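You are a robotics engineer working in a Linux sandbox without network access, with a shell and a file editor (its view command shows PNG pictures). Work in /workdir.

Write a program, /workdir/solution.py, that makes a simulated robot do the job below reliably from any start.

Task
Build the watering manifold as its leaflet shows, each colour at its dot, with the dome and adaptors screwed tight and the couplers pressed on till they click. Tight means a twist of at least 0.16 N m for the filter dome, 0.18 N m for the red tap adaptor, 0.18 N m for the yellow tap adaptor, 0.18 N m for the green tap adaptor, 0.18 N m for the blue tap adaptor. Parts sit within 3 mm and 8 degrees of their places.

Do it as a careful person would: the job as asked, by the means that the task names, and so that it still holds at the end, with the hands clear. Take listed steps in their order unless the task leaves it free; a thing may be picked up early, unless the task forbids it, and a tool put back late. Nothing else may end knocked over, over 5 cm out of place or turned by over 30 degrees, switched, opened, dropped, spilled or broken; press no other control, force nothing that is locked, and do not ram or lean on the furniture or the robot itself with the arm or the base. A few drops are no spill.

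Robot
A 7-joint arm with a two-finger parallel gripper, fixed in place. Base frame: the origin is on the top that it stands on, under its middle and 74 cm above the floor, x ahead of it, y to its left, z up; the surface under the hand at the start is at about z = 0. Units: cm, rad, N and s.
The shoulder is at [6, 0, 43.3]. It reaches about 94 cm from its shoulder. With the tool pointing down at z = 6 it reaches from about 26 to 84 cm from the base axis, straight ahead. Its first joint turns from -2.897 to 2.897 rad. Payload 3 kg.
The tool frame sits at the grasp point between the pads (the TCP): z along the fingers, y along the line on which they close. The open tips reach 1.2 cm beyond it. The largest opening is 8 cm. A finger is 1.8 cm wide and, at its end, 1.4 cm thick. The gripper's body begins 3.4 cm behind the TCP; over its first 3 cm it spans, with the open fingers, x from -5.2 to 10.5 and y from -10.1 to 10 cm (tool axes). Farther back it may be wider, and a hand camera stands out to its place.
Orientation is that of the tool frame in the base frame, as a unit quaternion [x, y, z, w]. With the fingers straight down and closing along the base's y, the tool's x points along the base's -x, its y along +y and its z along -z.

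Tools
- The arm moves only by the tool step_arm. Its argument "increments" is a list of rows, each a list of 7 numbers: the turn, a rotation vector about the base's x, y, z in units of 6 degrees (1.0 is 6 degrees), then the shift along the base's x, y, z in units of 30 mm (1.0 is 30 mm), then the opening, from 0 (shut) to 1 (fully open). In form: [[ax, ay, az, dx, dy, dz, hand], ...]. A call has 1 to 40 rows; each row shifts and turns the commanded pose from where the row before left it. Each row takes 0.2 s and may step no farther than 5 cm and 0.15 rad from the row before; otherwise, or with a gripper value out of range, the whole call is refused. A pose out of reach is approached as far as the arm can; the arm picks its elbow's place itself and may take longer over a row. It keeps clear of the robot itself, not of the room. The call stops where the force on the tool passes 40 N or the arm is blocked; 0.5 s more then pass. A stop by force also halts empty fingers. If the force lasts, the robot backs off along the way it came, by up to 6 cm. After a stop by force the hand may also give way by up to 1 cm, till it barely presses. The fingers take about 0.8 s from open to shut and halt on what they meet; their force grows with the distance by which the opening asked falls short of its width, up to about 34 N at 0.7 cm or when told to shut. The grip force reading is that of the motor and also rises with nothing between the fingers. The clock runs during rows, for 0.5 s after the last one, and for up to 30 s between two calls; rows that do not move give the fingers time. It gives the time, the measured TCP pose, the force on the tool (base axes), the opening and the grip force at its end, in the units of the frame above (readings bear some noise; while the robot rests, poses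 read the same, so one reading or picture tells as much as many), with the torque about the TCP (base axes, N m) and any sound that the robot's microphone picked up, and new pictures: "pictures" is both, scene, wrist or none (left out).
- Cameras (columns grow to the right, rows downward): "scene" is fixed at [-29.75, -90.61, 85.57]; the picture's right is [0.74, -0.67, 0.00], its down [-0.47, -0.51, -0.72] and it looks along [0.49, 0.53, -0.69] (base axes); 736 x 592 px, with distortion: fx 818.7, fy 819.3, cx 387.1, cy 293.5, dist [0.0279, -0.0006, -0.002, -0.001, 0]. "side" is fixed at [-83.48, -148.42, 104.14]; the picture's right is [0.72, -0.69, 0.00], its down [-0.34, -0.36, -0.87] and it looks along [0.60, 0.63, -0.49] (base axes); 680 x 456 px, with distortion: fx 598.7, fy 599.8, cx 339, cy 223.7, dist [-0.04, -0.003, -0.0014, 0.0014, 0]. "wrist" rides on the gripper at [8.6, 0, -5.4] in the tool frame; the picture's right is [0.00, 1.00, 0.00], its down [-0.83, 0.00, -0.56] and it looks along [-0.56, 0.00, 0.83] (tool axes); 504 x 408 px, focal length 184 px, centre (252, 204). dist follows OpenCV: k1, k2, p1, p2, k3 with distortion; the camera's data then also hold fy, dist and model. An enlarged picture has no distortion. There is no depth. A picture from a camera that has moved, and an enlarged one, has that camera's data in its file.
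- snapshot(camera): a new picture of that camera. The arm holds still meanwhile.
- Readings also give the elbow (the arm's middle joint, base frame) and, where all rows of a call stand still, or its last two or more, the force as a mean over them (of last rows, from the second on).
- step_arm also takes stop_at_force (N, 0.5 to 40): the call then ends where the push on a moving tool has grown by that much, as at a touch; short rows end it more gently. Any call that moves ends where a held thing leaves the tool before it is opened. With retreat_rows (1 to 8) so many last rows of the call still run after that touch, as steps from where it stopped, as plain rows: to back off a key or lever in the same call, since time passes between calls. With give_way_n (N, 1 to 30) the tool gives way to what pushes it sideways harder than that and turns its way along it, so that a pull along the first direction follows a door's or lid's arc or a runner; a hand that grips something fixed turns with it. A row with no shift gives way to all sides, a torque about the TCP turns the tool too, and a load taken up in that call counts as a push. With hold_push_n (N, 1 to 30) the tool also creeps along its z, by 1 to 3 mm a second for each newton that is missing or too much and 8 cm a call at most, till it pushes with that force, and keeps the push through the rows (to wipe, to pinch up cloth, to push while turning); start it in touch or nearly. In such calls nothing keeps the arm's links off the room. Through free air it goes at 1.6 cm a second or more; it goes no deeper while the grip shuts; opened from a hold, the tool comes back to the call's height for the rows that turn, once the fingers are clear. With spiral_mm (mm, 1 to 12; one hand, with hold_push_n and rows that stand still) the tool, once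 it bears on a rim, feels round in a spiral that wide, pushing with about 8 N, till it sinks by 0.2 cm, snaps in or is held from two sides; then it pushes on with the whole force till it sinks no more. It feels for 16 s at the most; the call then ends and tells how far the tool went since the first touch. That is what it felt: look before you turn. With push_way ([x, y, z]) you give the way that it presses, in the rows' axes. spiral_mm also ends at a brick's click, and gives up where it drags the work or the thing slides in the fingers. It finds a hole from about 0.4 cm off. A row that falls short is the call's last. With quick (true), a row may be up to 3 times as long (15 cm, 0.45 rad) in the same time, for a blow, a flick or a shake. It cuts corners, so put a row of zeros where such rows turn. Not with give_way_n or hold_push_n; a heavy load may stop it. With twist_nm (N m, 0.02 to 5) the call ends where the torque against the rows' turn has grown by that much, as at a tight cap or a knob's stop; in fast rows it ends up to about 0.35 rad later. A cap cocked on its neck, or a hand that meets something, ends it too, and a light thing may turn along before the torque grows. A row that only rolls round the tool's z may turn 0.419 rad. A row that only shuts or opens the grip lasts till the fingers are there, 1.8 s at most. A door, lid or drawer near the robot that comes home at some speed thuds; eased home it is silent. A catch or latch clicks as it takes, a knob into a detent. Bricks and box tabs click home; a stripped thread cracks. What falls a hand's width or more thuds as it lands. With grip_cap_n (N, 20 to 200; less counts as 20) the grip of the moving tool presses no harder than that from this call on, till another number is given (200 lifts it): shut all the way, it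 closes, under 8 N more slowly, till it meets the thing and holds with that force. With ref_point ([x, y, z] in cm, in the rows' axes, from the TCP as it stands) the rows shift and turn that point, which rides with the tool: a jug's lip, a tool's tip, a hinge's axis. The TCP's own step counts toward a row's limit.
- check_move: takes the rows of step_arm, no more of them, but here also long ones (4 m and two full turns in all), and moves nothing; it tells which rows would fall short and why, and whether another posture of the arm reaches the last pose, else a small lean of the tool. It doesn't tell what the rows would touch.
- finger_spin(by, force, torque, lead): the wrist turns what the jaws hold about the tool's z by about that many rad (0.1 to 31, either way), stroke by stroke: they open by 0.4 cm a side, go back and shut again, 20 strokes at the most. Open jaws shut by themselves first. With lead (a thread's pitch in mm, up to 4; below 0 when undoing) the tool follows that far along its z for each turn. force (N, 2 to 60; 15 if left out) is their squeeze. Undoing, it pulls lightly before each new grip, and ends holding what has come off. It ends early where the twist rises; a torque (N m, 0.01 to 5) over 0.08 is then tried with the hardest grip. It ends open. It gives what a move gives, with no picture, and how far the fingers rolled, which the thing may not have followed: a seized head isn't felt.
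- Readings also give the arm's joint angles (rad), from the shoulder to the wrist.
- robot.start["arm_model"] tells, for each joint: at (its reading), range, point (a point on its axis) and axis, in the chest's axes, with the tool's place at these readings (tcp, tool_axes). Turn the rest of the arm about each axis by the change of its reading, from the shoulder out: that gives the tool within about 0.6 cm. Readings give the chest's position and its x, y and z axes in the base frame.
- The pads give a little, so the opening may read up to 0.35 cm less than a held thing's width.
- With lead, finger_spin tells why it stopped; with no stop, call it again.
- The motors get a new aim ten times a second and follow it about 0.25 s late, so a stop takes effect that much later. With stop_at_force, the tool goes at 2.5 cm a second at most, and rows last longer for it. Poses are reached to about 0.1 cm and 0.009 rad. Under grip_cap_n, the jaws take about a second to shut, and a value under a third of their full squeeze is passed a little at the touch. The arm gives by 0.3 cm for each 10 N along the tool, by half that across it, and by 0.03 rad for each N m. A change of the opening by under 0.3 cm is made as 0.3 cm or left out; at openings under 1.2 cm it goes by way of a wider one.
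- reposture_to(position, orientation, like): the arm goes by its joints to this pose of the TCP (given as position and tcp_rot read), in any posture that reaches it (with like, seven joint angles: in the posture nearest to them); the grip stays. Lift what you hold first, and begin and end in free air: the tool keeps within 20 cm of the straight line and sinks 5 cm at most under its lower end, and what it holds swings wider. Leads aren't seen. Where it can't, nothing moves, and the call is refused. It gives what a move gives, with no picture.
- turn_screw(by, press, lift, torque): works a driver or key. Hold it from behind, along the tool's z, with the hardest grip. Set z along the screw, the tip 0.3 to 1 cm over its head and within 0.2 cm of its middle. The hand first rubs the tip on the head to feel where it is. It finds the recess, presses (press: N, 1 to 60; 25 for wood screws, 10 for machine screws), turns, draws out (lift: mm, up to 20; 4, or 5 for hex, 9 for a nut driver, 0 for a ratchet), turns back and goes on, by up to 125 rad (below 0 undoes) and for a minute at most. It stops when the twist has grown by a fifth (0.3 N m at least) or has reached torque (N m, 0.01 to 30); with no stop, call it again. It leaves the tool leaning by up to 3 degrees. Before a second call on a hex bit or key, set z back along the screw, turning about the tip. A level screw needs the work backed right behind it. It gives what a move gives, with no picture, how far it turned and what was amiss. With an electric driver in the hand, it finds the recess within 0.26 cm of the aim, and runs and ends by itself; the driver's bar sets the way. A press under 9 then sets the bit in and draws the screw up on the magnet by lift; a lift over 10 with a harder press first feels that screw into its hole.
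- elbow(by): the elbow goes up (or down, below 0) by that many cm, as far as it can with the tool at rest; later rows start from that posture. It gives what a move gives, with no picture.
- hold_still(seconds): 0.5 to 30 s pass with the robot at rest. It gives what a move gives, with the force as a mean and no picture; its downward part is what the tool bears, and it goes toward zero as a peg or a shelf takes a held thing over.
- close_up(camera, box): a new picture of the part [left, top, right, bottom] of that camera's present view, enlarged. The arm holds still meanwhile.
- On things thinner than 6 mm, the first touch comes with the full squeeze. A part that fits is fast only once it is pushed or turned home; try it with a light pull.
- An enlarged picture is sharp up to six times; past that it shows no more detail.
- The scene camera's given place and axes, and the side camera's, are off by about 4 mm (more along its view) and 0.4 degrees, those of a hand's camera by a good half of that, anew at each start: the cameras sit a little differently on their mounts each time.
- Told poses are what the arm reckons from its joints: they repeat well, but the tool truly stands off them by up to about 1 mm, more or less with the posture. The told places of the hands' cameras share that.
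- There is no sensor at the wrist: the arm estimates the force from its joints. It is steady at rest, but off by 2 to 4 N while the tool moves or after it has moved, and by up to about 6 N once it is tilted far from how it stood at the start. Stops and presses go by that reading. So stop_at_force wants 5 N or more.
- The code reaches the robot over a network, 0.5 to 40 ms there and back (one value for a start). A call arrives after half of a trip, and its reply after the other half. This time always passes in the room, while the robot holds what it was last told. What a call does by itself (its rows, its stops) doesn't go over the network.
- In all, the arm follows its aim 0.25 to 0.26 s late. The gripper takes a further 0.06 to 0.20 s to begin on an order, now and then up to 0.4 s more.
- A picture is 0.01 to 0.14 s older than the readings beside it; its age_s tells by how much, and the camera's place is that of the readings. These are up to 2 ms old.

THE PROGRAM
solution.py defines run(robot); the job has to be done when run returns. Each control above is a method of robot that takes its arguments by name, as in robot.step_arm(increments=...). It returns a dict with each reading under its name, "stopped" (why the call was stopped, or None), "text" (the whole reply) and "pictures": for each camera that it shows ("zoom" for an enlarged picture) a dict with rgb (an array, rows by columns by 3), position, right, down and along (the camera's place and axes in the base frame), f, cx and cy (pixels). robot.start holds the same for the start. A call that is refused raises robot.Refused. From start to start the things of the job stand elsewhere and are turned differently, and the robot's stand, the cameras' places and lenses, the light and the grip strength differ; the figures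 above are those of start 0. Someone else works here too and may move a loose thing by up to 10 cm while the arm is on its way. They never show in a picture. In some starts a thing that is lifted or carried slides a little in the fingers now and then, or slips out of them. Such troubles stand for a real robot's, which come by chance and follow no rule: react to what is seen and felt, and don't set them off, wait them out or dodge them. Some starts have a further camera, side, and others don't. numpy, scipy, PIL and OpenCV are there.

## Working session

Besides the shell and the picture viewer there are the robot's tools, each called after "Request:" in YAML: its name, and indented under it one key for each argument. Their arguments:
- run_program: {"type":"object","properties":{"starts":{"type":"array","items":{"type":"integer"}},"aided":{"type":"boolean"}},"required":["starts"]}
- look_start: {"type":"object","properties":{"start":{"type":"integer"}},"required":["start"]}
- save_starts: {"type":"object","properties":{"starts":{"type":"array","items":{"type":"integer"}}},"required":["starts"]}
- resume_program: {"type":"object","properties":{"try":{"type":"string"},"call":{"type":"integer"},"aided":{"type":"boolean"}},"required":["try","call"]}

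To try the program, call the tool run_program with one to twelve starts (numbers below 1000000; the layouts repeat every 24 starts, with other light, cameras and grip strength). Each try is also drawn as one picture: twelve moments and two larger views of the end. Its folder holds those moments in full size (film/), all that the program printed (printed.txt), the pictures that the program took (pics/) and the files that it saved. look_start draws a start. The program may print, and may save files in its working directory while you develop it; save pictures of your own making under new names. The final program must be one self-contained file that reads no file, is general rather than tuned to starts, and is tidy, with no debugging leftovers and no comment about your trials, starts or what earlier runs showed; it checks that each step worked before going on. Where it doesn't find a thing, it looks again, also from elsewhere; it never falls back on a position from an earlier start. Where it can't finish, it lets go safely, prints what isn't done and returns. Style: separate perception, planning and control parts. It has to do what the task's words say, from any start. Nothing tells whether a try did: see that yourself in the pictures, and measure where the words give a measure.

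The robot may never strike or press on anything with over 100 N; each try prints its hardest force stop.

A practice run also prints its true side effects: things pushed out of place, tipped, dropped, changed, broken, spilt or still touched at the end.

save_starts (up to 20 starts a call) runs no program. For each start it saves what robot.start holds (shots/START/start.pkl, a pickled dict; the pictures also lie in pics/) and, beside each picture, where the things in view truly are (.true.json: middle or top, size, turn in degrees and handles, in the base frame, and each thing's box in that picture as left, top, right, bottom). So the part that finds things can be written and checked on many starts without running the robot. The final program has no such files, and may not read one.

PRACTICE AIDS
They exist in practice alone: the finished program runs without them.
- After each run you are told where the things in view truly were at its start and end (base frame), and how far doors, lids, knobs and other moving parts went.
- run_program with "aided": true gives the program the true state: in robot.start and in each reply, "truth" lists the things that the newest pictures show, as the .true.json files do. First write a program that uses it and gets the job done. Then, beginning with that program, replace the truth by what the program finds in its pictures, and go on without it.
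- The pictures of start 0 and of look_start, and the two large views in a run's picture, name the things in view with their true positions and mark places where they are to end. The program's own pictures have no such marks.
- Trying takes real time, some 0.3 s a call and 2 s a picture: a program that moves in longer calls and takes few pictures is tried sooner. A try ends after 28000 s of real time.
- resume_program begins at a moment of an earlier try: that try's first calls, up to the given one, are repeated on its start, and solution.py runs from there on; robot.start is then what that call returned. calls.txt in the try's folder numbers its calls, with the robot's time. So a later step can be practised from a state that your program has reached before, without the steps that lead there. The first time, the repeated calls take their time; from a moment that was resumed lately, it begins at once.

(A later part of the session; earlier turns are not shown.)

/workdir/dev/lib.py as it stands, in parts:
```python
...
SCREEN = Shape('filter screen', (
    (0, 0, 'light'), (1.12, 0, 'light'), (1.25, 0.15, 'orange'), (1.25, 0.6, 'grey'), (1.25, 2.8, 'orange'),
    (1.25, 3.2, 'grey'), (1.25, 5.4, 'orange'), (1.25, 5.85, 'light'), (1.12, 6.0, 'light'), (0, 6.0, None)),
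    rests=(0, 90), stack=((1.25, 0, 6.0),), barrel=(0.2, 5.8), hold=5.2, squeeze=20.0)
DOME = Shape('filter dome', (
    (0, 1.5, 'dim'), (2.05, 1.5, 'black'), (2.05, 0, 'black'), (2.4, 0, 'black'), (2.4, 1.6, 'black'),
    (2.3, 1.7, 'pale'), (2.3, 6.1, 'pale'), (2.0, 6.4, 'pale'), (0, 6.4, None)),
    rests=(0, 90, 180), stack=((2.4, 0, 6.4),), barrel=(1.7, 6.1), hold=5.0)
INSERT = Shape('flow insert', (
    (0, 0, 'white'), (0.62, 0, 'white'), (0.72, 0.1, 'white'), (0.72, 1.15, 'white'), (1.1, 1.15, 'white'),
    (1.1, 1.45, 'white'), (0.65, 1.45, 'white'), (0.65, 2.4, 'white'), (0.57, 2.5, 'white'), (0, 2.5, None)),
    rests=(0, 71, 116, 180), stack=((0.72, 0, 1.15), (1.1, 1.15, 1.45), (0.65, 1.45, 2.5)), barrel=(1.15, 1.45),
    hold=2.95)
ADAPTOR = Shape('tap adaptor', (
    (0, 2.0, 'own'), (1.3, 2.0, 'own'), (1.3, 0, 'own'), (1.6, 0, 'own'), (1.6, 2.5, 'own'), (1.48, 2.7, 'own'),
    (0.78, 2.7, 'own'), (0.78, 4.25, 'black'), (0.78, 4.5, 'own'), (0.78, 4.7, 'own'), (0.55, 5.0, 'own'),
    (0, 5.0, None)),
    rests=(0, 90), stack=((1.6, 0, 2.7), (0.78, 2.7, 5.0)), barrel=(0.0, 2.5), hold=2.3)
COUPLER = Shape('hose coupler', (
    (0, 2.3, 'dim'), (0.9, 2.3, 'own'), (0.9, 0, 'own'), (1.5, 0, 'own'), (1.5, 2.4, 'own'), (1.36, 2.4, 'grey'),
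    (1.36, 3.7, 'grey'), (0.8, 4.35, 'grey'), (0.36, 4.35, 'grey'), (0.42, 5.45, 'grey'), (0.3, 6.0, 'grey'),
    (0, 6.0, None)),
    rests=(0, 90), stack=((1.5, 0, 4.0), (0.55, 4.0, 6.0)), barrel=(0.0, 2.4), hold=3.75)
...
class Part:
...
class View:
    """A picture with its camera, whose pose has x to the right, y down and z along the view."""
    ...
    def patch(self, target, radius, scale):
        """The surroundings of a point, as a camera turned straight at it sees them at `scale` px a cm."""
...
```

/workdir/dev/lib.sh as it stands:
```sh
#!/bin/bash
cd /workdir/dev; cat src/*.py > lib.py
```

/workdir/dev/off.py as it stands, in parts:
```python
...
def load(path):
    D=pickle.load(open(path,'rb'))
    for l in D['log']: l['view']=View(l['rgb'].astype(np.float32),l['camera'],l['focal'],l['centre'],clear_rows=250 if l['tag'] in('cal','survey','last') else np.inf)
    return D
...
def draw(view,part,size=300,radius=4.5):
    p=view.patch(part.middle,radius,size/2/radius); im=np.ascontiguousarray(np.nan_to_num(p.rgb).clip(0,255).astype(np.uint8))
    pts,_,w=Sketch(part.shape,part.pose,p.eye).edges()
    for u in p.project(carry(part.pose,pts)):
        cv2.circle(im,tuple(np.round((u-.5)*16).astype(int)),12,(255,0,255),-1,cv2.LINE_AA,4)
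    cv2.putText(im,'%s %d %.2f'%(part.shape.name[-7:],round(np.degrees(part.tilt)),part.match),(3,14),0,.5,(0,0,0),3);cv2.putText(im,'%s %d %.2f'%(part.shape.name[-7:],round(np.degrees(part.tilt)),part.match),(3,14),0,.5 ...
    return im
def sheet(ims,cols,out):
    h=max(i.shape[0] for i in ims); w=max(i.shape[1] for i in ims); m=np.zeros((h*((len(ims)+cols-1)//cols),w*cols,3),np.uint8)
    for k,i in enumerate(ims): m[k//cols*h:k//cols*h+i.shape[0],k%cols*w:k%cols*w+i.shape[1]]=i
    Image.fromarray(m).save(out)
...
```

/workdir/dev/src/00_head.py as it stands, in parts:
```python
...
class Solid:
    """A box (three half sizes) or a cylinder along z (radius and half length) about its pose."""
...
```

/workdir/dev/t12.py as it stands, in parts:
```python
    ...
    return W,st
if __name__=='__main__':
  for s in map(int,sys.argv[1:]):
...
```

```bash
cd /workdir/runs/020_start0; ls; wc trace.txt; cut -c1-210 trace.txt | head -150
```

```text
calls.txt
film
film.png
log.pkl
pics
printed.txt
solution.py
trace.txt
  304  4565 24440 trace.txt
  14.8   manifold [ 39.43 -32.36   0.  ] -85.94 n 16 misfit 0.027 [0.31 0.07 0.06]
  18.8   #0 overview 9 spots
  18.8   #1 identify red adaptor [35.63 -3.73  1.6 ] t90 m0.85 d37 err [-0.07  0.07  0.  ] tilt 90 dyaw -5
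  18.8   #2 identify yellow adaptor [ 10.06 -31.66   1.6 ] t90 m0.82 d54 err [-0.04  0.04  0.  ] tilt 90 dyaw -5
  18.8   #3 identify yellow coupler [ 27.46 -38.96   1.5 ] t90 m0.73 d48 err [-0.04  0.04  0.  ] tilt 90 dyaw 1
  18.8   #4 identify green adaptor [17.73 -5.12  1.6 ] t90 m0.64 d47 err [-0.17 -0.02  0.  ] tilt 90 dyaw -4
  18.8   #5 identify blue adaptor [ 25.44 -23.18   1.6 ] t90 m0.82 d42 err [-0.06  0.02  0.  ] tilt 90 dyaw -5
  18.8   #6 identify  insert [ 20.98 -39.52   1.07] t71 m0.37 d51 err [-0.52 -0.42 -0.23] tilt 0 dyaw -0
  18.8   #7 identify  insert [ 21.31 -15.98   1.09] t116 m0.50 d44 err [-5.59 16.42 -0.21] tilt 0 dyaw 0
  18.8   #8 identify  insert [ 26.83 -32.4    1.25] t0 m0.41 d45 err [-0.07  0.   -0.05] tilt 0 dyaw -0
  18.8   #9 identify  dome [47.18 -5.65  2.4 ] t90 m0.78 d33 err [-0.12  0.05 -0.  ] tilt 90 dyaw 1
  48.4   #10 overview 12 spots
  48.4   #11 identify blue coupler [ 16.71 -44.82   1.5 ] t90 m0.75 d50 err [ 0.01 -0.22  0.  ] tilt 90 dyaw 0
  48.4   #12 identify  insert [ 21.41 -39.33   1.25] t0 m0.46 d44 err [-0.09 -0.23 -0.05] tilt 0 dyaw -0
  48.4   #13 identify  insert [ 24.29 -47.17   1.07] t71 m0.44 d49 err [-0.01 -0.67 -0.23] tilt 0 dyaw -0
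  48.4   #14 identify  screen [ 25.66 -15.81   3.  ] t0 m0.48 d33 err [-0.04 -0.21  0.  ] tilt 0 dyaw -0
  48.4   #15 identify  insert [ 26.85 -32.53   1.25] t0 m0.52 d39 err [-0.05 -0.13 -0.05] tilt 0 dyaw -0
  66.1   #16 overview 15 spots
  66.1   #17 identify red coupler [ 18.99 -59.63   3.  ] t0 m0.70 d38 err [-0.01 -0.03  0.  ] tilt 0 dyaw -0
  66.1   #18 identify yellow adaptor [ 32.71 -60.74   3.4 ] t90 m-0.07 d48 err [ 22.61 -29.04   1.8 ] tilt 90 dyaw 140
  66.1   #19 identify yellow adaptor [ 32.54 -57.86   3.4 ] t90 m-0.01 d45 err [ 22.44 -26.16   1.8 ] tilt 90 dyaw -150
  66.1   #20 identify yellow adaptor [ 32.57 -57.85   3.4 ] t90 m-0.02 d47 err [ 22.47 -26.15   1.8 ] tilt 90 dyaw -150
  66.1   #21 identify green coupler [ 29.16 -68.89   1.5 ] t90 m0.12 d49 err [0.36 5.31 0.  ] tilt 90 dyaw -166
  78.4   #22 overview 10 spots
  78.4   #23 identify green coupler [ 28.78 -74.26   1.5 ] t90 m0.69 d41 err [-0.02 -0.06  0.  ] tilt 90 dyaw 1
  78.4   #24 identify  screen [ 34.45 -90.46   1.25] t90 m0.08 d50 err [  8.75 -74.86  -1.75] tilt 0 dyaw -0
  85.0   #25 overview 9 spots
  85.0   #26 identify red coupler [ 61.   -90.43   1.5 ] t90 m0.23 d52 err [ 42.   -30.83  -1.5 ] tilt 0 dyaw -0
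  85.0   #27 identify  insert [ 41.99 -67.67   1.25] t0 m0.67 d35 err [-0.01 -0.07 -0.05] tilt 0 dyaw 0
  85.0   #28 identify  screen [ 53.58 -88.08   1.25] t90 m-0.28 d49 err [ 27.88 -72.48  -1.75] tilt 0 dyaw -0
  85.0 survey: 15 parts; block True
  85.0 SEAT filter screen
  85.0  move  screen [ 25.66 -15.81   3.  ] t0 m0.48 open 4.5 skew 0 z [ 0.  0. -1.] cost 2.2
  97.5   #29 identify  screen [ 25.57 -15.59   3.  ] t0 m0.67 d16 err [-0.13  0.01  0.  ] tilt 0 dyaw -0
 105.5  picked w 2.45
 115.0   manifold [ 39.46 -32.3    0.08] -86.00 n 4 misfit 0.021
 115.0   #30 in hand thought [0.   0.   2.19] seen [ 0.21  0.04 -0.11] pitch -0.3 m0.77 w2.45 true [ 0.12 -0.02 -0.09] tilt 0
 124.0   touch left 0.30 at [ 38.51 -18.89  11.07] lateral [-0.01 -0.06]
 126.1   #31 on seat [-0.06 -0.05 -0.04] m0.53 true [-0.02 -0.06 -0.08] tilt 0
 126.1 DONE filter screen
 126.1 SEAT filter dome
 126.1  move  dome [47.18 -5.65  2.4 ] t90 m0.78 open 6.8 skew 0 z [ 0.65  0.27 -0.71] cost 5.6 to [44.01  4.06  4.77] 2.7
 138.1   #32 identify  dome [47.2  -5.76  2.4 ] t90 m0.82 d17 err [-0.1  -0.06 -0.  ] tilt 90 dyaw 0
 146.1  picked w 4.73
 158.1   touch left 0.89 at [43.99  4.07  4.86] lateral [-0.02  0.01]
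 160.6  move  dome [43.86  4.3   3.2 ] t0 m0.82 open 6.8 skew 0 z [ 0.  0. -1.] cost 0.3
 164.9   #33 identify  dome [43.75  4.29  3.2 ] t0 m0.62 d16 err [-0.15 -0.01 -0.  ] tilt 0 dyaw 0
 172.6  picked w 4.75
 184.4   manifold [ 39.46 -32.3    0.11] -86.01 n 4 misfit 0.016
 184.4   #34 in hand thought [-0.04  0.    1.8 ] seen [ 0.16  0.06 -0.07] pitch 0.0 m0.72 w4.75 true [ 0.14  0.03 -0.03] tilt 0
 194.9   touch left 0.97 at [ 38.46 -18.85  11.88] lateral [-0.09 -0.  ]
 195.8   STOP stopped in row 3: the torque grew by the amount asked; the commanded pose is now the measured one [ 38.46 -18.85  11.89]
 217.4   tighten False idle 0.05 [-0.01  0.03  0.09  0.05  0.06 -0.06]
 222.8   STOP stopped in row 4: the torque grew by the amount asked; the commanded pose is now the measured one [ 38.41 -18.84  11.89]
 237.8   tighten False idle 0.00 [ 0.09  0.1   0.02 -0.02  0.01]
 244.4   STOP stopped in row 8: the torque grew by the amount asked; the commanded pose is now the measured one [ 38.52 -18.88  11.74]
 277.4   tighten False idle 0.00 [-0.02 -0.03  0.04  0.07  0.13  0.02  0.12  0.01  0.1   0.08  0.05  0.03  0.02]
 383.6   STOP stopped in row 15: the torque grew by the amount asked; the commanded pose is now the measured one [ 38.52 -18.85  11.72]
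 400.7   tighten False idle 0.01 [ 0.03 -0.03  0.02  0.01 -0.08]
 408.7   STOP stopped in row 16: the torque grew by the amount asked; the commanded pose is now the measured one [ 38.53 -18.86  11.35]
 432.4   tighten True idle 0.01 [0.13 0.26 0.22 0.27 0.23 0.25 0.44 1.22]
 432.4   screwed, strokes 13
 434.9   #35 on seat [-0.07 -0.02 -0.11] m0.69 true [-0.02  0.03 -0.11] tilt 0
 434.9 DONE filter dome
 434.9 SEAT outlet 1 flow insert
 434.9  move  insert [ 26.85 -32.53   1.25] t0 m0.52 open 4.2 skew 0 z [ 0.  0. -1.] cost 0.4
 439.7   #36 identify  insert [ 26.75 -32.47   1.25] t0 m0.57 d16 err [-0.15 -0.07 -0.05] tilt 0 dyaw -0
 447.5  picked w 1.2
 451.2   manifold [ 39.46 -32.31   0.05] -86.05 n 4 misfit 0.012
 451.2   #37 in hand thought [-0.03 -0.    1.68] seen [-0.65  0.02  1.17] pitch 21.2 m0.44 w1.20 true [ 0.22  0.01 -0.04] tilt 1
 459.8   touch left 0.90 at [ 39.02 -26.32   9.73] lateral [-0.06  0.  ]
 465.9   STOP stopped in row 1: the force on the tool passed its limit at 40 N (the readings are from after the stop); the c [ 39.   -26.35   9.24]
 466.6   pressed [ 39.   -26.35   9.24] 
 469.0   #38 on seat [-0.   -0.08  0.16] m0.71 true [ 0.05  0.02 -0.05] tilt 1
 469.0 DONE outlet 1 flow insert
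 469.0 SEAT outlet 2 flow insert
 469.0  move  insert [ 21.41 -39.33   1.25] t0 m0.46 open 4.2 skew 0 z [ 0.  0. -1.] cost 0.3
 474.1   #39 identify  insert [ 21.31 -39.2    1.25] t0 m0.54 d16 err [-0.19 -0.1  -0.05] tilt 0 dyaw -0
 482.0  picked w 1.16
 485.8   manifold [ 39.44 -32.35   0.02] -86.06 n 4 misfit 0.003
 485.8   #40 in hand thought [ 0.01 -0.    1.68] seen [-0.01 -0.06  0.11] pitch -1.3 m0.47 w1.20 true [ 0.15 -0.06 -0.02] tilt 0
 496.8   touch left 1.44 at [ 39.45 -32.77  10.24] lateral [-0.02  0.07]
 507.1   STOP stopped in row 3: it sank and bears again, or is held from two sides; the commanded pose is now the measured o [ 39.34 -32.79   9.23]
 507.1   SPIRAL [ 39.34 -32.79   9.23] stopped in row 3: it sank and bears again, or is held from two sides; the commanded pose is now the measured one ol went since the first touch: [-0.17, 0.01, -0.51]; chest
 513.8   pressed [ 39.35 -32.79   9.03] 
 516.2   #41 on seat [-0.05 -0.08  0.17] m0.78 true [ 0.03 -0.05 -0.02] tilt 0
 516.2 DONE outlet 2 flow insert
 516.2 SEAT outlet 3 flow insert
 516.2  move  insert [ 24.29 -47.17   1.07] t71 m0.44 open 4.2 skew 0 z [-0.02 -0.29 -0.96] cost 3.5 to [ 19.34 -33.78   2.05] 2.8
 534.1   #42 identify  insert [ 24.21 -47.14   1.07] t71 m0.42 d14 err [-0.09 -0.64 -0.23] tilt 0 dyaw -0
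 541.8  picked w 2.05
 552.1   touch left 0.34 at [ 19.33 -33.8    1.59] lateral [-0.01 -0.02]
 554.4  move  insert [ 19.09 -33.39   1.25] t0 m0.42 open 4.2 skew 0 z [ 0.  0. -1.] cost 0.5
 560.2   #43 identify  insert [ 18.07 -33.55   1.07] t71 m0.50 d16 err [-0.03 -0.05  0.07] tilt 70 dyaw 94
 560.2  NOT AS PLANNED w 4.26
 560.2  move  insert [ 18.07 -33.55   1.07] t71 m0.50 open 4.2 skew 0 z [-0.05  0.29 -0.96] cost 3.3 to [  6.87 -38.85   2.05] 2.6
 569.7   #44 identify  insert [ 17.98 -33.52   1.07] t71 m0.64 d14 err [-0.12 -0.02  0.07] tilt 70 dyaw 94
 577.4  picked w 2.07
 591.4   touch left 0.79 at [  6.81 -38.83   2.04] lateral [-0.06  0.02]
 593.9  move  insert [ 41.99 -67.67   1.25] t0 m0.67 open 4.2 skew 0 z [ 0.  0. -1.] cost 0.4
 598.7   #45 identify  insert [ 42.01 -67.67   1.25] t0 m0.60 d16 err [ 0.01 -0.07 -0.05] tilt 0 dyaw 0
 606.4  picked w 1.2
 611.8   manifold [ 39.45 -32.36   0.  ] -86.02 n 4 misfit 0.009
 611.8   #46 in hand thought [-0.    0.    1.75] seen [ 0.12 -0.05  1.35] pitch -4.6 m0.29 w1.20 true [0.05 0.04 0.01] tilt 0
 617.2   touch left 0.95 at [ 39.93 -39.37   9.8 ] lateral [-0.01 -0.03]
 626.8   pressed [ 39.94 -39.37   9.05] 
 629.2   #47 on seat [-0.08 -0.    0.05] m0.78 true [-0.03 -0.06 -0.  ] tilt 0
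 629.2 DONE outlet 3 flow insert
 629.2 SEAT outlet 4 flow insert
 629.2  move  insert [  6.6  -38.46   1.25] t0 m0.64 open 4.2 skew 0 z [ 0.  0. -1.] cost 0.2
 633.2   #48 identify  insert [  6.47 -38.56   1.25] t0 m0.51 d16 err [-0.13 -0.06 -0.05] tilt 0 dyaw -0
 640.9  picked w 1.2
 644.9   manifold [ 39.43 -32.33  -0.06] -86.02 n 4 misfit 0.016
 644.9   #49 in hand thought [ 0.01 -0.    1.74] seen [-0.03  0.03  0.13] pitch -0.5 m0.43 w1.20 true [0.1  0.   0.02] tilt 0
 652.9   touch left 1.02 at [ 40.33 -45.89   9.8 ] lateral [-0.04 -0.08]
 663.2   pressed [ 40.32 -45.91   9.05] 
 665.6   #50 on seat [-0.01 -0.    0.21] m0.72 true [0.03 0.   0.06] tilt 0
 665.6 DONE outlet 4 flow insert
 665.6 SEAT red tap adaptor
 665.6  move red adaptor [35.63 -3.73  1.6 ] t90 m0.85 open 5.2 skew 0 z [-0.13 -0.57 -0.81] cost 4.3 to [44.42 -5.28  2.24] 2.7
 680.5   #51 identify red adaptor [35.65 -3.88  1.6 ] t90 m0.83 d12 err [-0.05 -0.08  0.  ] tilt 90 dyaw -5
 689.4  picked w 3.14
 706.5   touch left 0.69 at [44.41 -5.28  2.13] lateral [-0.01 -0.  ]
 709.0  move red adaptor [43.97 -5.72  2.5 ] t0 m0.83 open 5.2 skew 0 z [ 0.  0. -1.] cost 0.3
 714.6   #52 identify red adaptor [43.92 -5.7   2.5 ] t0 m0.83 d15 err [-0.08  0.    0.  ] tilt 0 dyaw -0
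 722.0  picked w 3.08
 729.0   manifold [ 39.44 -32.31   0.03] -86.07 n 4 misfit 0.011
 729.0   #53 in hand thought [-0.   -0.   -0.17] seen [-0.   -0.02 -0.  ] pitch -0.6 m0.84 w3.08 true [-0.   -0.02  0.02] tilt 0
 733.7   touch left 1.00 at [ 38.99 -26.32   9.26] lateral [-0.03 -0.  ]
 789.8   STOP stopped in row 6: the torque grew by the amount asked; the commanded pose is now the measured one [ 39.03 -26.29   9.23]
 804.6   tighten False idle 0.03 [ 0.07  0.    0.07 -0.04 -0.04]
 881.2   STOP stopped in row 7: the torque grew by the amount asked; the commanded pose is now the measured one [ 39.01 -26.26   8.91]
 909.1   tighten True idle 0.03 [0.12 0.29 0.21 0.   0.14 0.25 0.26 0.2  0.19 0.32 0.3 ]
 909.1   screwed, strokes 13
 911.7   #54 on seat [-0.06  0.02  0.06] m0.82 true [-0.03  0.02 -0.03] tilt 0
 911.7 DONE red tap adaptor
 911.7 SEAT yellow tap adaptor
 911.7  move yellow adaptor [ 10.06 -31.66   1.6 ] t90 m0.82 open 5.2 skew 0 z [-0.62  0.52 -0.59] cost 2.1 to [  6.45 -38.8    2.31] 2.3
 917.9   #55 identify yellow adaptor [  9.99 -31.66   1.6 ] t90 m0.87 d17 err [-0.11  0.04  0.  ] tilt 90 dyaw -5
 925.2  picked w 3.14
 938.2   touch left 0.75 at [  6.41 -38.82   2.26] lateral [-0.04 -0.02]
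 940.4  move yellow adaptor [  6.58 -38.52   2.5 ] t0 m0.87 open 5.2 skew 0 z [ 0.  0. -1.] cost 0.2
 944.7   #56 identify yellow adaptor [  6.49 -38.45   2.5 ] t0 m0.81 d15 err [-0.11  0.05  0.  ] tilt 0 dyaw 0
 952.0  picked w 3.06
 957.6   manifold [ 39.43 -32.34  -0.02] -86.16 n 4 misfit 0.011
 957.6   #57 in hand thought [-0.    0.   -0.17] seen [ 0.05  0.1  -0.02] pitch -0.4 m0.84 w3.06 true [-0.01 -0.01 -0.04] tilt 0
 964.5   touch left 1.04 at [ 39.46 -32.8    9.25] lateral [-0.    0.03]
 982.1   STOP stopped in row 11: the torque grew by the amount asked; the commanded pose is now the measured one [ 39.48 -32.83   9.21]
 998.0   tighten False idle 0.17 [ 0.   -0.15 -0.11 -0.09 -0.11]
1004.4   STOP stopped in row 7: the torque grew by the amount asked; the commanded pose is now the measured one [ 39.47 -32.84   9.09]
```

View /workdir/runs/020_start0/film.png

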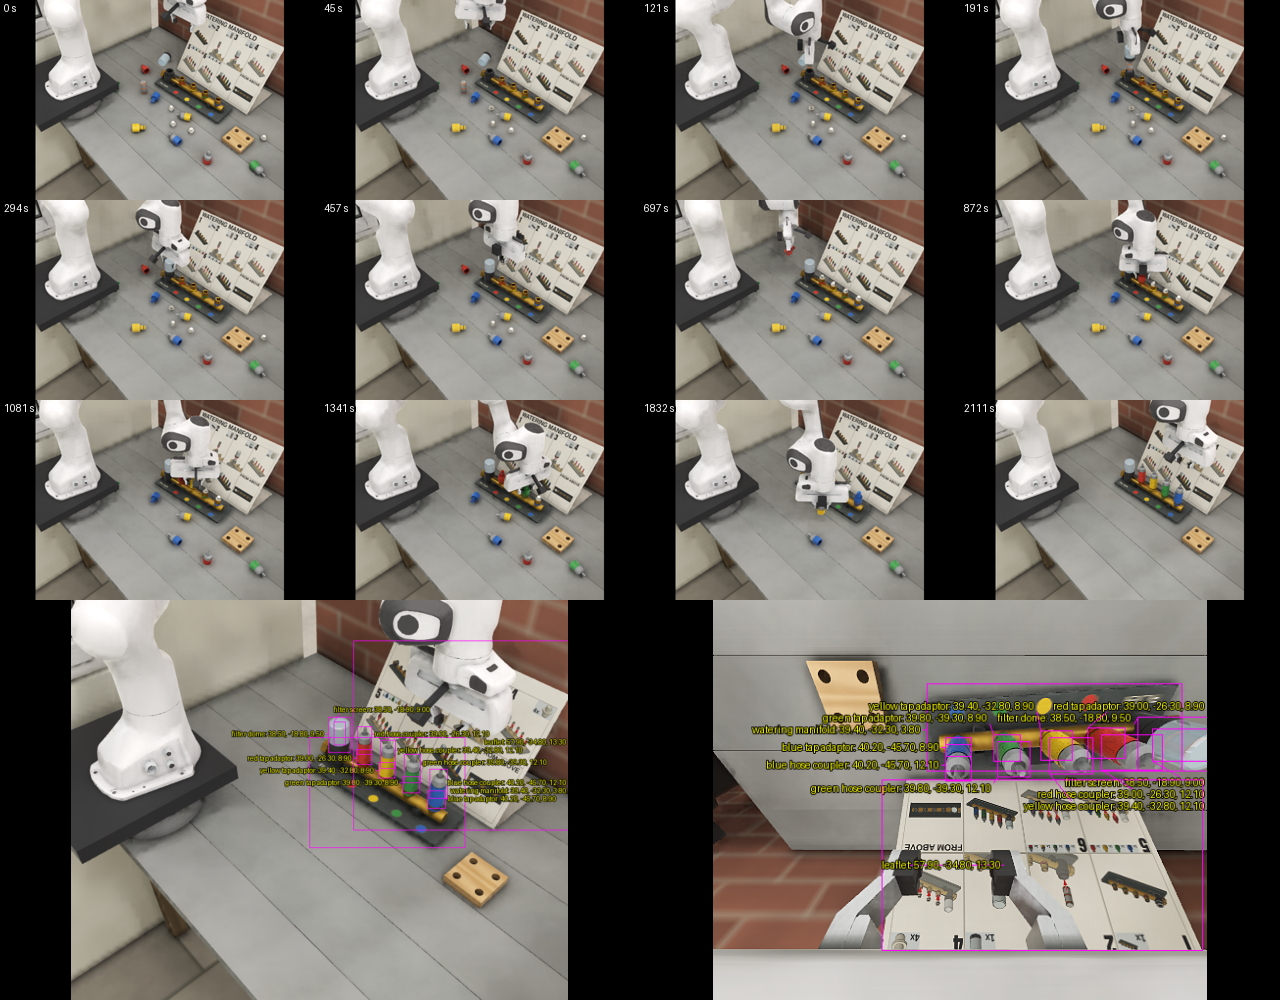

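```bash
cd /workdir/runs/020_start0; cut -c1-190 trace.txt | tail -n +151 | grep -v "torque grew\|tighten False\| picked\|SEAT\|DONE"; cat calls.txt | awk '{print $4}' | sort | uniq -c
```

```text
1140.3   tighten True idle 0.04 [0.26 0.27 0.28 0.14 0.26 0.38 0.44]
1140.3   screwed, strokes 12
1142.7   #58 on seat [-0.06  0.05  0.04] m0.82 true [0.04 0.03 0.02] tilt 0
1142.7  move green adaptor [17.73 -5.12  1.6 ] t90 m0.64 open 5.2 skew 0 z [-0.7  -0.4  -0.59] cost 4.7 to [44.31 -0.74  2.31] 2.7
1150.9   #59 identify green adaptor [17.78 -5.06  1.6 ] t90 m0.63 d19 err [-0.12  0.04  0.  ] tilt 90 dyaw -5
1175.2   touch left 0.66 at [44.3  -0.75  2.17] lateral [-0.01 -0.01]
1177.7  move green adaptor [43.88 -0.75  2.5 ] t0 m0.63 open 5.2 skew 0 z [ 0.  0. -1.] cost 0.2
1182.1   #60 identify green adaptor [43.81 -0.8   2.5 ] t0 m0.53 d14 err [-0.19 -0.1   0.  ] tilt 0 dyaw 0
1197.6   manifold [ 39.44 -32.3   -0.  ] -85.99 n 4 misfit 0.010
1197.6   #61 in hand thought [ 0.01  0.   -0.2 ] seen [ 0.14  0.14 -0.05] pitch -0.9 m0.76 w3.14 true [ 0.15 -0.02 -0.02] tilt 0
1208.1   touch left 1.02 at [ 39.9  -39.42   9.21] lateral [-0.02 -0.13]
1465.2   tighten True idle 0.07 [0.16 0.11 0.01 0.28 0.31 0.31]
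1465.2   screwed, strokes 15
1467.7   #62 on seat [-0.11  0.02 -0.01] m0.70 true [-0.03 -0.02  0.  ] tilt 0
1467.7  move blue adaptor [ 25.44 -23.18   1.6 ] t90 m0.82 open 5.2 skew 0 z [ 0.74  0.34 -0.59] cost 2.8 to [ 26.31 -28.62   2.31] 2.5
1476.1   #63 identify blue adaptor [ 25.39 -23.2    1.6 ] t90 m0.84 d17 err [-0.11  0.    0.  ] tilt 90 dyaw -4
1496.0   touch left 0.90 at [ 26.35 -28.63   2.41] lateral [ 0.04 -0.01]
1498.2  move blue adaptor [ 26.59 -28.39   2.5 ] t0 m0.84 open 5.2 skew 0 z [ 0.  0. -1.] cost 0.6
1503.5   #64 identify blue adaptor [ 26.52 -28.32   2.5 ] t0 m0.80 d15 err [-0.08 -0.02  0.  ] tilt 0 dyaw 0
1515.2   manifold [ 39.39 -32.27  -0.07] -86.02 n 4 misfit 0.010
1515.2   #65 in hand thought [-0.04  0.   -0.19] seen [0.   0.13 0.02] pitch -0.8 m0.83 w3.14 true [ 0.    0.04 -0.  ] tilt 0
1520.9   touch left 1.11 at [ 40.34 -45.82   9.25] lateral [ 0.01 -0.04]
1728.8   tighten True idle 0.02 [0.24 0.24 0.1  0.15 0.27 0.22 0.13 0.01 0.19 0.36 0.44]
1728.8   screwed, strokes 14
1731.2   #66 on seat [-0.09  0.    0.02] m0.78 true [-0.03  0.04  0.07] tilt 0
1731.2  move red coupler [ 18.99 -59.63   3.  ] t0 m0.70 open 5.0 skew 0 z [ 0.  0. -1.] cost 0.1
1734.9   #67 identify red coupler [ 18.94 -59.55   3.  ] t0 m0.63 d15 err [-0.06  0.05  0.  ] tilt 0 dyaw -0
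1748.6   manifold [ 39.41 -32.29   0.01] -86.20 n 4 misfit 0.019
1748.6   #68 in hand thought [0.03 0.   0.76] seen [ 0.03  0.06 -0.07] pitch 0.7 m0.83 w2.58 true [-0.05 -0.02  0.  ] tilt 0
1753.3   touch left 0.67 at [ 39.03 -26.33  13.04] lateral [-0.01 -0.03]
1757.9   pressed [ 38.95 -26.3   12.92] snap
1760.1   #69 on seat [-0.07  0.04 -0.02] m0.70 true [-0.02  0.   -0.01] tilt 0
1760.1  move yellow coupler [ 27.46 -38.96   1.5 ] t90 m0.73 open 5.0 skew 0 z [ 0.3  -0.51 -0.81] cost 7.0 to [ 23.96 -36.5    2.14] 2.3
1770.8   #70 identify yellow coupler [ 27.44 -39.08   1.5 ] t90 m0.72 d11 err [-0.06 -0.08  0.  ] tilt 90 dyaw -1
1790.0   touch left 0.73 at [ 23.93 -36.51   2.07] lateral [-0.03 -0.01]
1792.5  move yellow coupler [ 24.09 -35.92   3.  ] t0 m0.72 open 5.0 skew 0 z [ 0.  0. -1.] cost 0.3
1798.4   #71 identify yellow coupler [ 24.06 -36.     3.  ] t0 m0.53 d15 err [-0.04 -0.1   0.  ] tilt 0 dyaw 0
1808.2   manifold [ 39.39 -32.3    0.01] -86.25 n 4 misfit 0.010
1808.2   #72 in hand thought [-0.01  0.    0.77] seen [ 0.14 -0.01 -0.08] pitch 0.7 m0.81 w2.58 true [ 0.09  0.01 -0.03] tilt 0
1815.3   touch left 0.51 at [ 39.42 -32.83  12.89] lateral [-0.01 -0.03]
1822.8   pressed [ 39.42 -32.84  12.86] 
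1824.3   STOP stopped in row 6: the force on the tool passed its limit at 51 N (the readings are from after the stop); the c [ 39.4  -32.85  12.78]
1825.1   SHOVE [ 39.4  -32.85  12.78] 
1825.1 TROUBLE in fasten : the coupler does not click | tool [ 39.4  -32.85  12.78] w 2.58
1828.0   HEARD pop
1834.3   touch left 1.03 at [ 26.69 -38.38   4.  ] lateral [ 0.04 -0.04]
1839.6  look round [ 24.09 -35.92   3.  ]
1841.8   #73 identify blue coupler [ 16.61 -44.66   1.5 ] t90 m0.72 d35 err [-0.09 -0.06  0.  ] tilt 90 dyaw 1
1841.8   #74 identify yellow coupler [ 26.56 -38.33   3.  ] t0 m0.42 d28 err [-0.14 -0.03  0.  ] tilt 0 dyaw 0
1841.8   #75 overview 2 spots
1841.8   #76 identify yellow coupler [ 26.56 -38.33   3.  ] t0 m0.40 d29 err [-0.14 -0.03  0.  ] tilt 0 dyaw 0
1841.8  look round [ 24.09 -35.92   3.  ]
1846.8   #77 identify blue coupler [ 16.61 -44.66   1.5 ] t90 m0.70 d35 err [-0.09 -0.06  0.  ] tilt 90 dyaw 1
1846.8   #78 overview 1 spots
1846.8  look round [ 24.09 -35.92   3.  ]
1852.7   #79 identify blue coupler [ 16.64 -44.71   1.5 ] t90 m0.74 d33 err [-0.06 -0.11  0.  ] tilt 90 dyaw 1
1852.7   #80 overview 2 spots
1852.7   #81 identify yellow coupler [ 26.61 -38.35   3.  ] t0 m0.57 d31 err [-0.09 -0.05  0.  ] tilt 0 dyaw 0
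1852.7  move yellow coupler [ 26.61 -38.35   3.  ] t0 m0.57 open 5.0 skew 0 z [ 0.  0. -1.] cost 0.2
1858.7   #82 identify yellow coupler [ 26.68 -38.29   3.  ] t0 m0.66 d15 err [-0.02  0.01  0.  ] tilt 0 dyaw 0
1869.6   manifold [ 39.36 -32.3    0.03] -86.24 n 4 misfit 0.010
1869.6   #83 in hand thought [-0.01  0.    0.78] seen [0.02 0.02 0.  ] pitch -2.0 m0.80 w2.58 true [-0.05  0.05  0.06] tilt 0
1874.5   touch left 0.66 at [ 39.42 -32.82  13.06] lateral [ 0.03 -0.03]
1879.1   pressed [ 39.39 -32.78  12.93] snap
1881.5   #84 on seat [-0.06  0.01  0.07] m0.60 true [ 0.   -0.   -0.03] tilt 0
1881.5  move green coupler [ 28.78 -74.26   1.5 ] t90 m0.69 open 5.0 skew 0 z [-0.03 -0.15 -0.99] cost 0.4 to [ 20.42 -53.85   2.02] 2.3
1887.2   #85 identify green coupler [ 28.74 -74.32   1.5 ] t90 m0.62 d16 err [-0.06 -0.12  0.  ] tilt 90 dyaw 0
1902.2   touch left 0.81 at [ 20.46 -53.84   2.02] lateral [0.04 0.01]
1904.4  move green coupler [ 19.26 -55.92   1.5 ] t90 m0.62 open 5.0 skew 0 z [ 0.29  0.51 -0.81] cost 2.8 to [ 17.32 -56.23   2.14] 2.3
1915.9   #86 identify green coupler [ 19.04 -55.58   1.5 ] t90 m0.59 d11 err [-0.06  0.12  0.  ] tilt 90 dyaw 90
1935.8   touch left 0.71 at [ 17.33 -56.27   2.05] lateral [ 0.01 -0.04]
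1938.4  move green coupler [ 16.74 -55.93   3.  ] t0 m0.59 open 5.0 skew 0 z [ 0.  0. -1.] cost 0.2
1943.8   #87 identify green coupler [ 16.69 -55.96   3.  ] t0 m0.46 d15 err [-0.01 -0.06  0.  ] tilt 0 dyaw 0
1954.6   manifold [ 39.39 -32.32  -0.  ] -86.22 n 4 misfit 0.013
1954.6   #88 in hand thought [0.03 0.   0.71] seen [ 0.06  0.   -0.07] pitch 0.5 m0.78 w2.58 true [ 0.01 -0.04 -0.02] tilt 0
1960.6   touch left 0.71 at [ 39.89 -39.39  13.01] lateral [ 0.02 -0.06]
1965.8   pressed [ 39.88 -39.28  12.85] snap
1969.1   #89 on seat [-0.06  0.02  0.09] m0.46 true [-0.05  0.    0.  ] tilt 0
1969.1  move blue coupler [ 16.64 -44.71   1.5 ] t90 m0.74 open 5.0 skew 0 z [ 0.02 -0.59 -0.81] cost 6.4 to [ 22.   -43.95   2.14] 2.1
1979.7   #90 identify blue coupler [ 16.69 -44.7    1.5 ] t90 m0.65 d11 err [-0.01 -0.1   0.  ] tilt 90 dyaw 0
2000.6   touch left 0.72 at [ 22.08 -43.91   2.05] lateral [0.08 0.04]
2003.0  move blue coupler [ 21.78 -43.38   3.  ] t0 m0.65 open 5.0 skew 0 z [ 0.  0. -1.] cost 0.3
2008.8   #91 identify blue coupler [ 21.69 -43.42   3.  ] t0 m0.54 d15 err [-0.11 -0.02  0.  ] tilt 0 dyaw 0
2016.2   STOP stopped in row 6: the held thing left the tool; the commanded pose is now the measured one [ 21.64 -43.38  10.27]
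2016.2 TROUBLE in pick : the part slipped out of the fingers | tool [ 21.64 -43.38  10.27] w 0.0
2019.2  look round [ 21.64 -43.38  10.27]
2021.3   #92 overview 1 spots
2021.3   #93 identify blue coupler [ 28.03 -44.98   1.5 ] t90 m0.65 d31 err [ 0.13 -0.08  0.1 ] tilt 96 dyaw 94
2021.3  move blue coupler [ 28.03 -44.98   1.5 ] t90 m0.65 open 5.0 skew 0 z [ 0.15 -0.04 -0.99] cost 0.6 to [ 17.15 -44.71   2.02] 1.1
2027.9   #94 identify blue coupler [ 28.21 -45.01   1.5 ] t90 m0.55 d16 err [ 0.31 -0.11  0.1 ] tilt 96 dyaw 93
2040.6   touch left 0.79 at [ 17.14 -44.73   2.01] lateral [-0.01 -0.02]
2043.0  move blue coupler [ 19.18 -45.91   1.5 ] t90 m0.55 open 5.0 skew 0 z [-0.7   0.4  -0.59] cost 2.9 to [ 21.27 -46.29   2.21] 2.0
2050.8   #95 identify blue coupler [ 18.44 -46.16   1.5 ] t90 m0.76 d17 err [-0.06  0.04  0.  ] tilt 90 dyaw 90
2050.8  NOT AS PLANNED w 5.0
2050.8  move blue coupler [ 18.44 -46.16   1.5 ] t90 m0.76 open 5.0 skew 0 z [-0.71  0.39 -0.59] cost 2.6 to [ 23.98 -36.43   2.21] 2.1
2054.8   #96 identify blue coupler [ 18.45 -46.14   1.5 ] t90 m0.78 d17 err [-0.05  0.06  0.  ] tilt 90 dyaw 90
2075.2   touch left 0.73 at [ 24.02 -36.44   2.14] lateral [ 0.04 -0.01]
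2077.6  move blue coupler [ 24.16 -35.93   3.  ] t0 m0.78 open 5.0 skew 0 z [ 0.  0. -1.] cost 0.5
2085.2   #97 identify blue coupler [ 24.12 -35.91   3.  ] t0 m0.60 d15 err [-0.08 -0.01  0.  ] tilt 0 dyaw -0
2096.4   manifold [ 39.37 -32.27  -0.07] -86.20 n 4 misfit 0.012
2096.4   #98 in hand thought [0.05 0.   0.77] seen [ 0.03  0.09 -0.04] pitch 0.4 m0.82 w2.58 true [-0.05 -0.02 -0.02] tilt 0
2101.8   touch left 0.73 at [ 40.26 -45.73  13.03] lateral [-0.05  0.01]
2107.1   pressed [ 40.25 -45.76  12.9 ] snap
2109.5   #99 on seat [-0.07 -0.01  0.14] m0.65 true [-0.06  0.04  0.07] tilt 0
2110.8 real 3024 s
     95 close_up
    224 reposture_to
     30 snapshot
   1194 step_arm
```

```bash
cd /workdir/dev; cat > logs.py <<'E'
from off import *
SH={s.name:s for s in (SCREEN,DOME,INSERT,ADAPTOR,COUPLER)}
def part_of(d): return Part(SH[d['shape']],d['colour'],d['pose'],d['match'])
def solids_of(l): return [Solid(*s) for s in l['solids']]
def read(run):
    L=pickle.load(open(glob.glob(f'/workdir/runs/{run}*/log.pkl')[0] if '/' not in run else run,'rb'))
    for l in L:
        if isinstance(l.get('view'),dict): l['raw']=l.pop('view')
    return L
def view_of(l):
    v=dict(l['raw']); v['rgb']=cv2.imdecode(v['rgb'],1).astype(np.float32); return View(**v)
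def show(l,size=300,radius=None,part=None,lines=True):
    v=view_of(l); p=part or part_of(l['part'])
    if l['tag']=='hand' and part is None: p=replace(p,pose=l['tool']@p.pose)
    r=radius or p.shape.length*0.75
    if lines: return draw(v,p,size,r)
    return np.nan_to_num(v.patch(p.middle,r,size/2/r).rgb).clip(0,255).astype(np.uint8)
if __name__=='__main__':
    import sys
    L=read(sys.argv[1]); N=[int(a) for a in sys.argv[2:]]
    sheet([show(L[n],280,lines=k) for k in (False,True) for n in N],min(len(N),7),'m1.png')
E
./lib.sh; python3 logs.py 020 7 13 36 42 37 40 38
```

```text
(no output)
```

View /workdir/dev/m1.png

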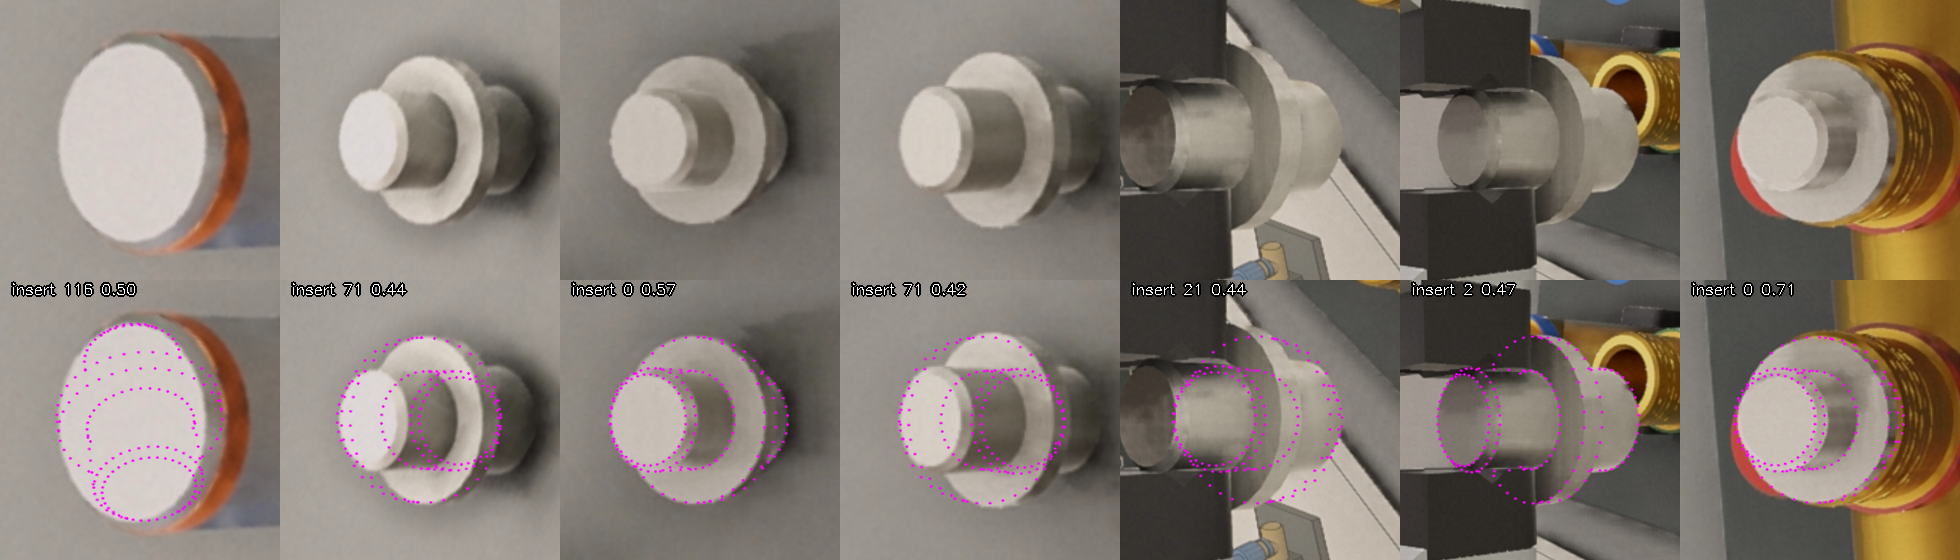

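```bash
cd /workdir; ls; ls dev dev/src; wc -l dev/src/*.py; cat dev/mk.sh 2>/dev/null || cat mk.sh
```

```text
dev
pics
runs
shots
solution.py
start0
dev:
base.py
c1.py
cal0.pkl
cal0.py
dbg.py
dims.py
e1.py
e10.py
e2.py
e3.py
e4.py
e5.py
e6.py
e7.py
e8.py
e9.py
last.sh
lib.py
lib.sh
lib0.py
logs.py
m1.png
m2.png
m3.png
mk.sh
montage.py
o1.txt
o2.txt
off.py
pic.py
src
t10.py
t11.py
t12.py
t13.py
t2.py
t3.py
t5.py
t6.py
t7.py
t8.py
t9.py
t_kin.py
truths.py
xbase.py

dev/src:
00_head.py
10_kit.py
20_view.py
22_parts.py
23_stock.py
24_eyes.py
30_arm.py
31_paths.py
32_plans.py
50_driver.py
51_hand.py
55_scout.py
58_job.py
   136 dev/src/00_head.py
   194 dev/src/10_kit.py
   243 dev/src/20_view.py
   264 dev/src/22_parts.py
    86 dev/src/23_stock.py
    36 dev/src/24_eyes.py
   134 dev/src/30_arm.py
   106 dev/src/31_paths.py
   308 dev/src/32_plans.py
    77 dev/src/50_driver.py
   114 dev/src/51_hand.py
   151 dev/src/55_scout.py
   182 dev/src/58_job.py
  2031 total
#!/bin/bash
cd /workdir/dev; cat src/[0-5]*.py "$@" > ../solution.py
```

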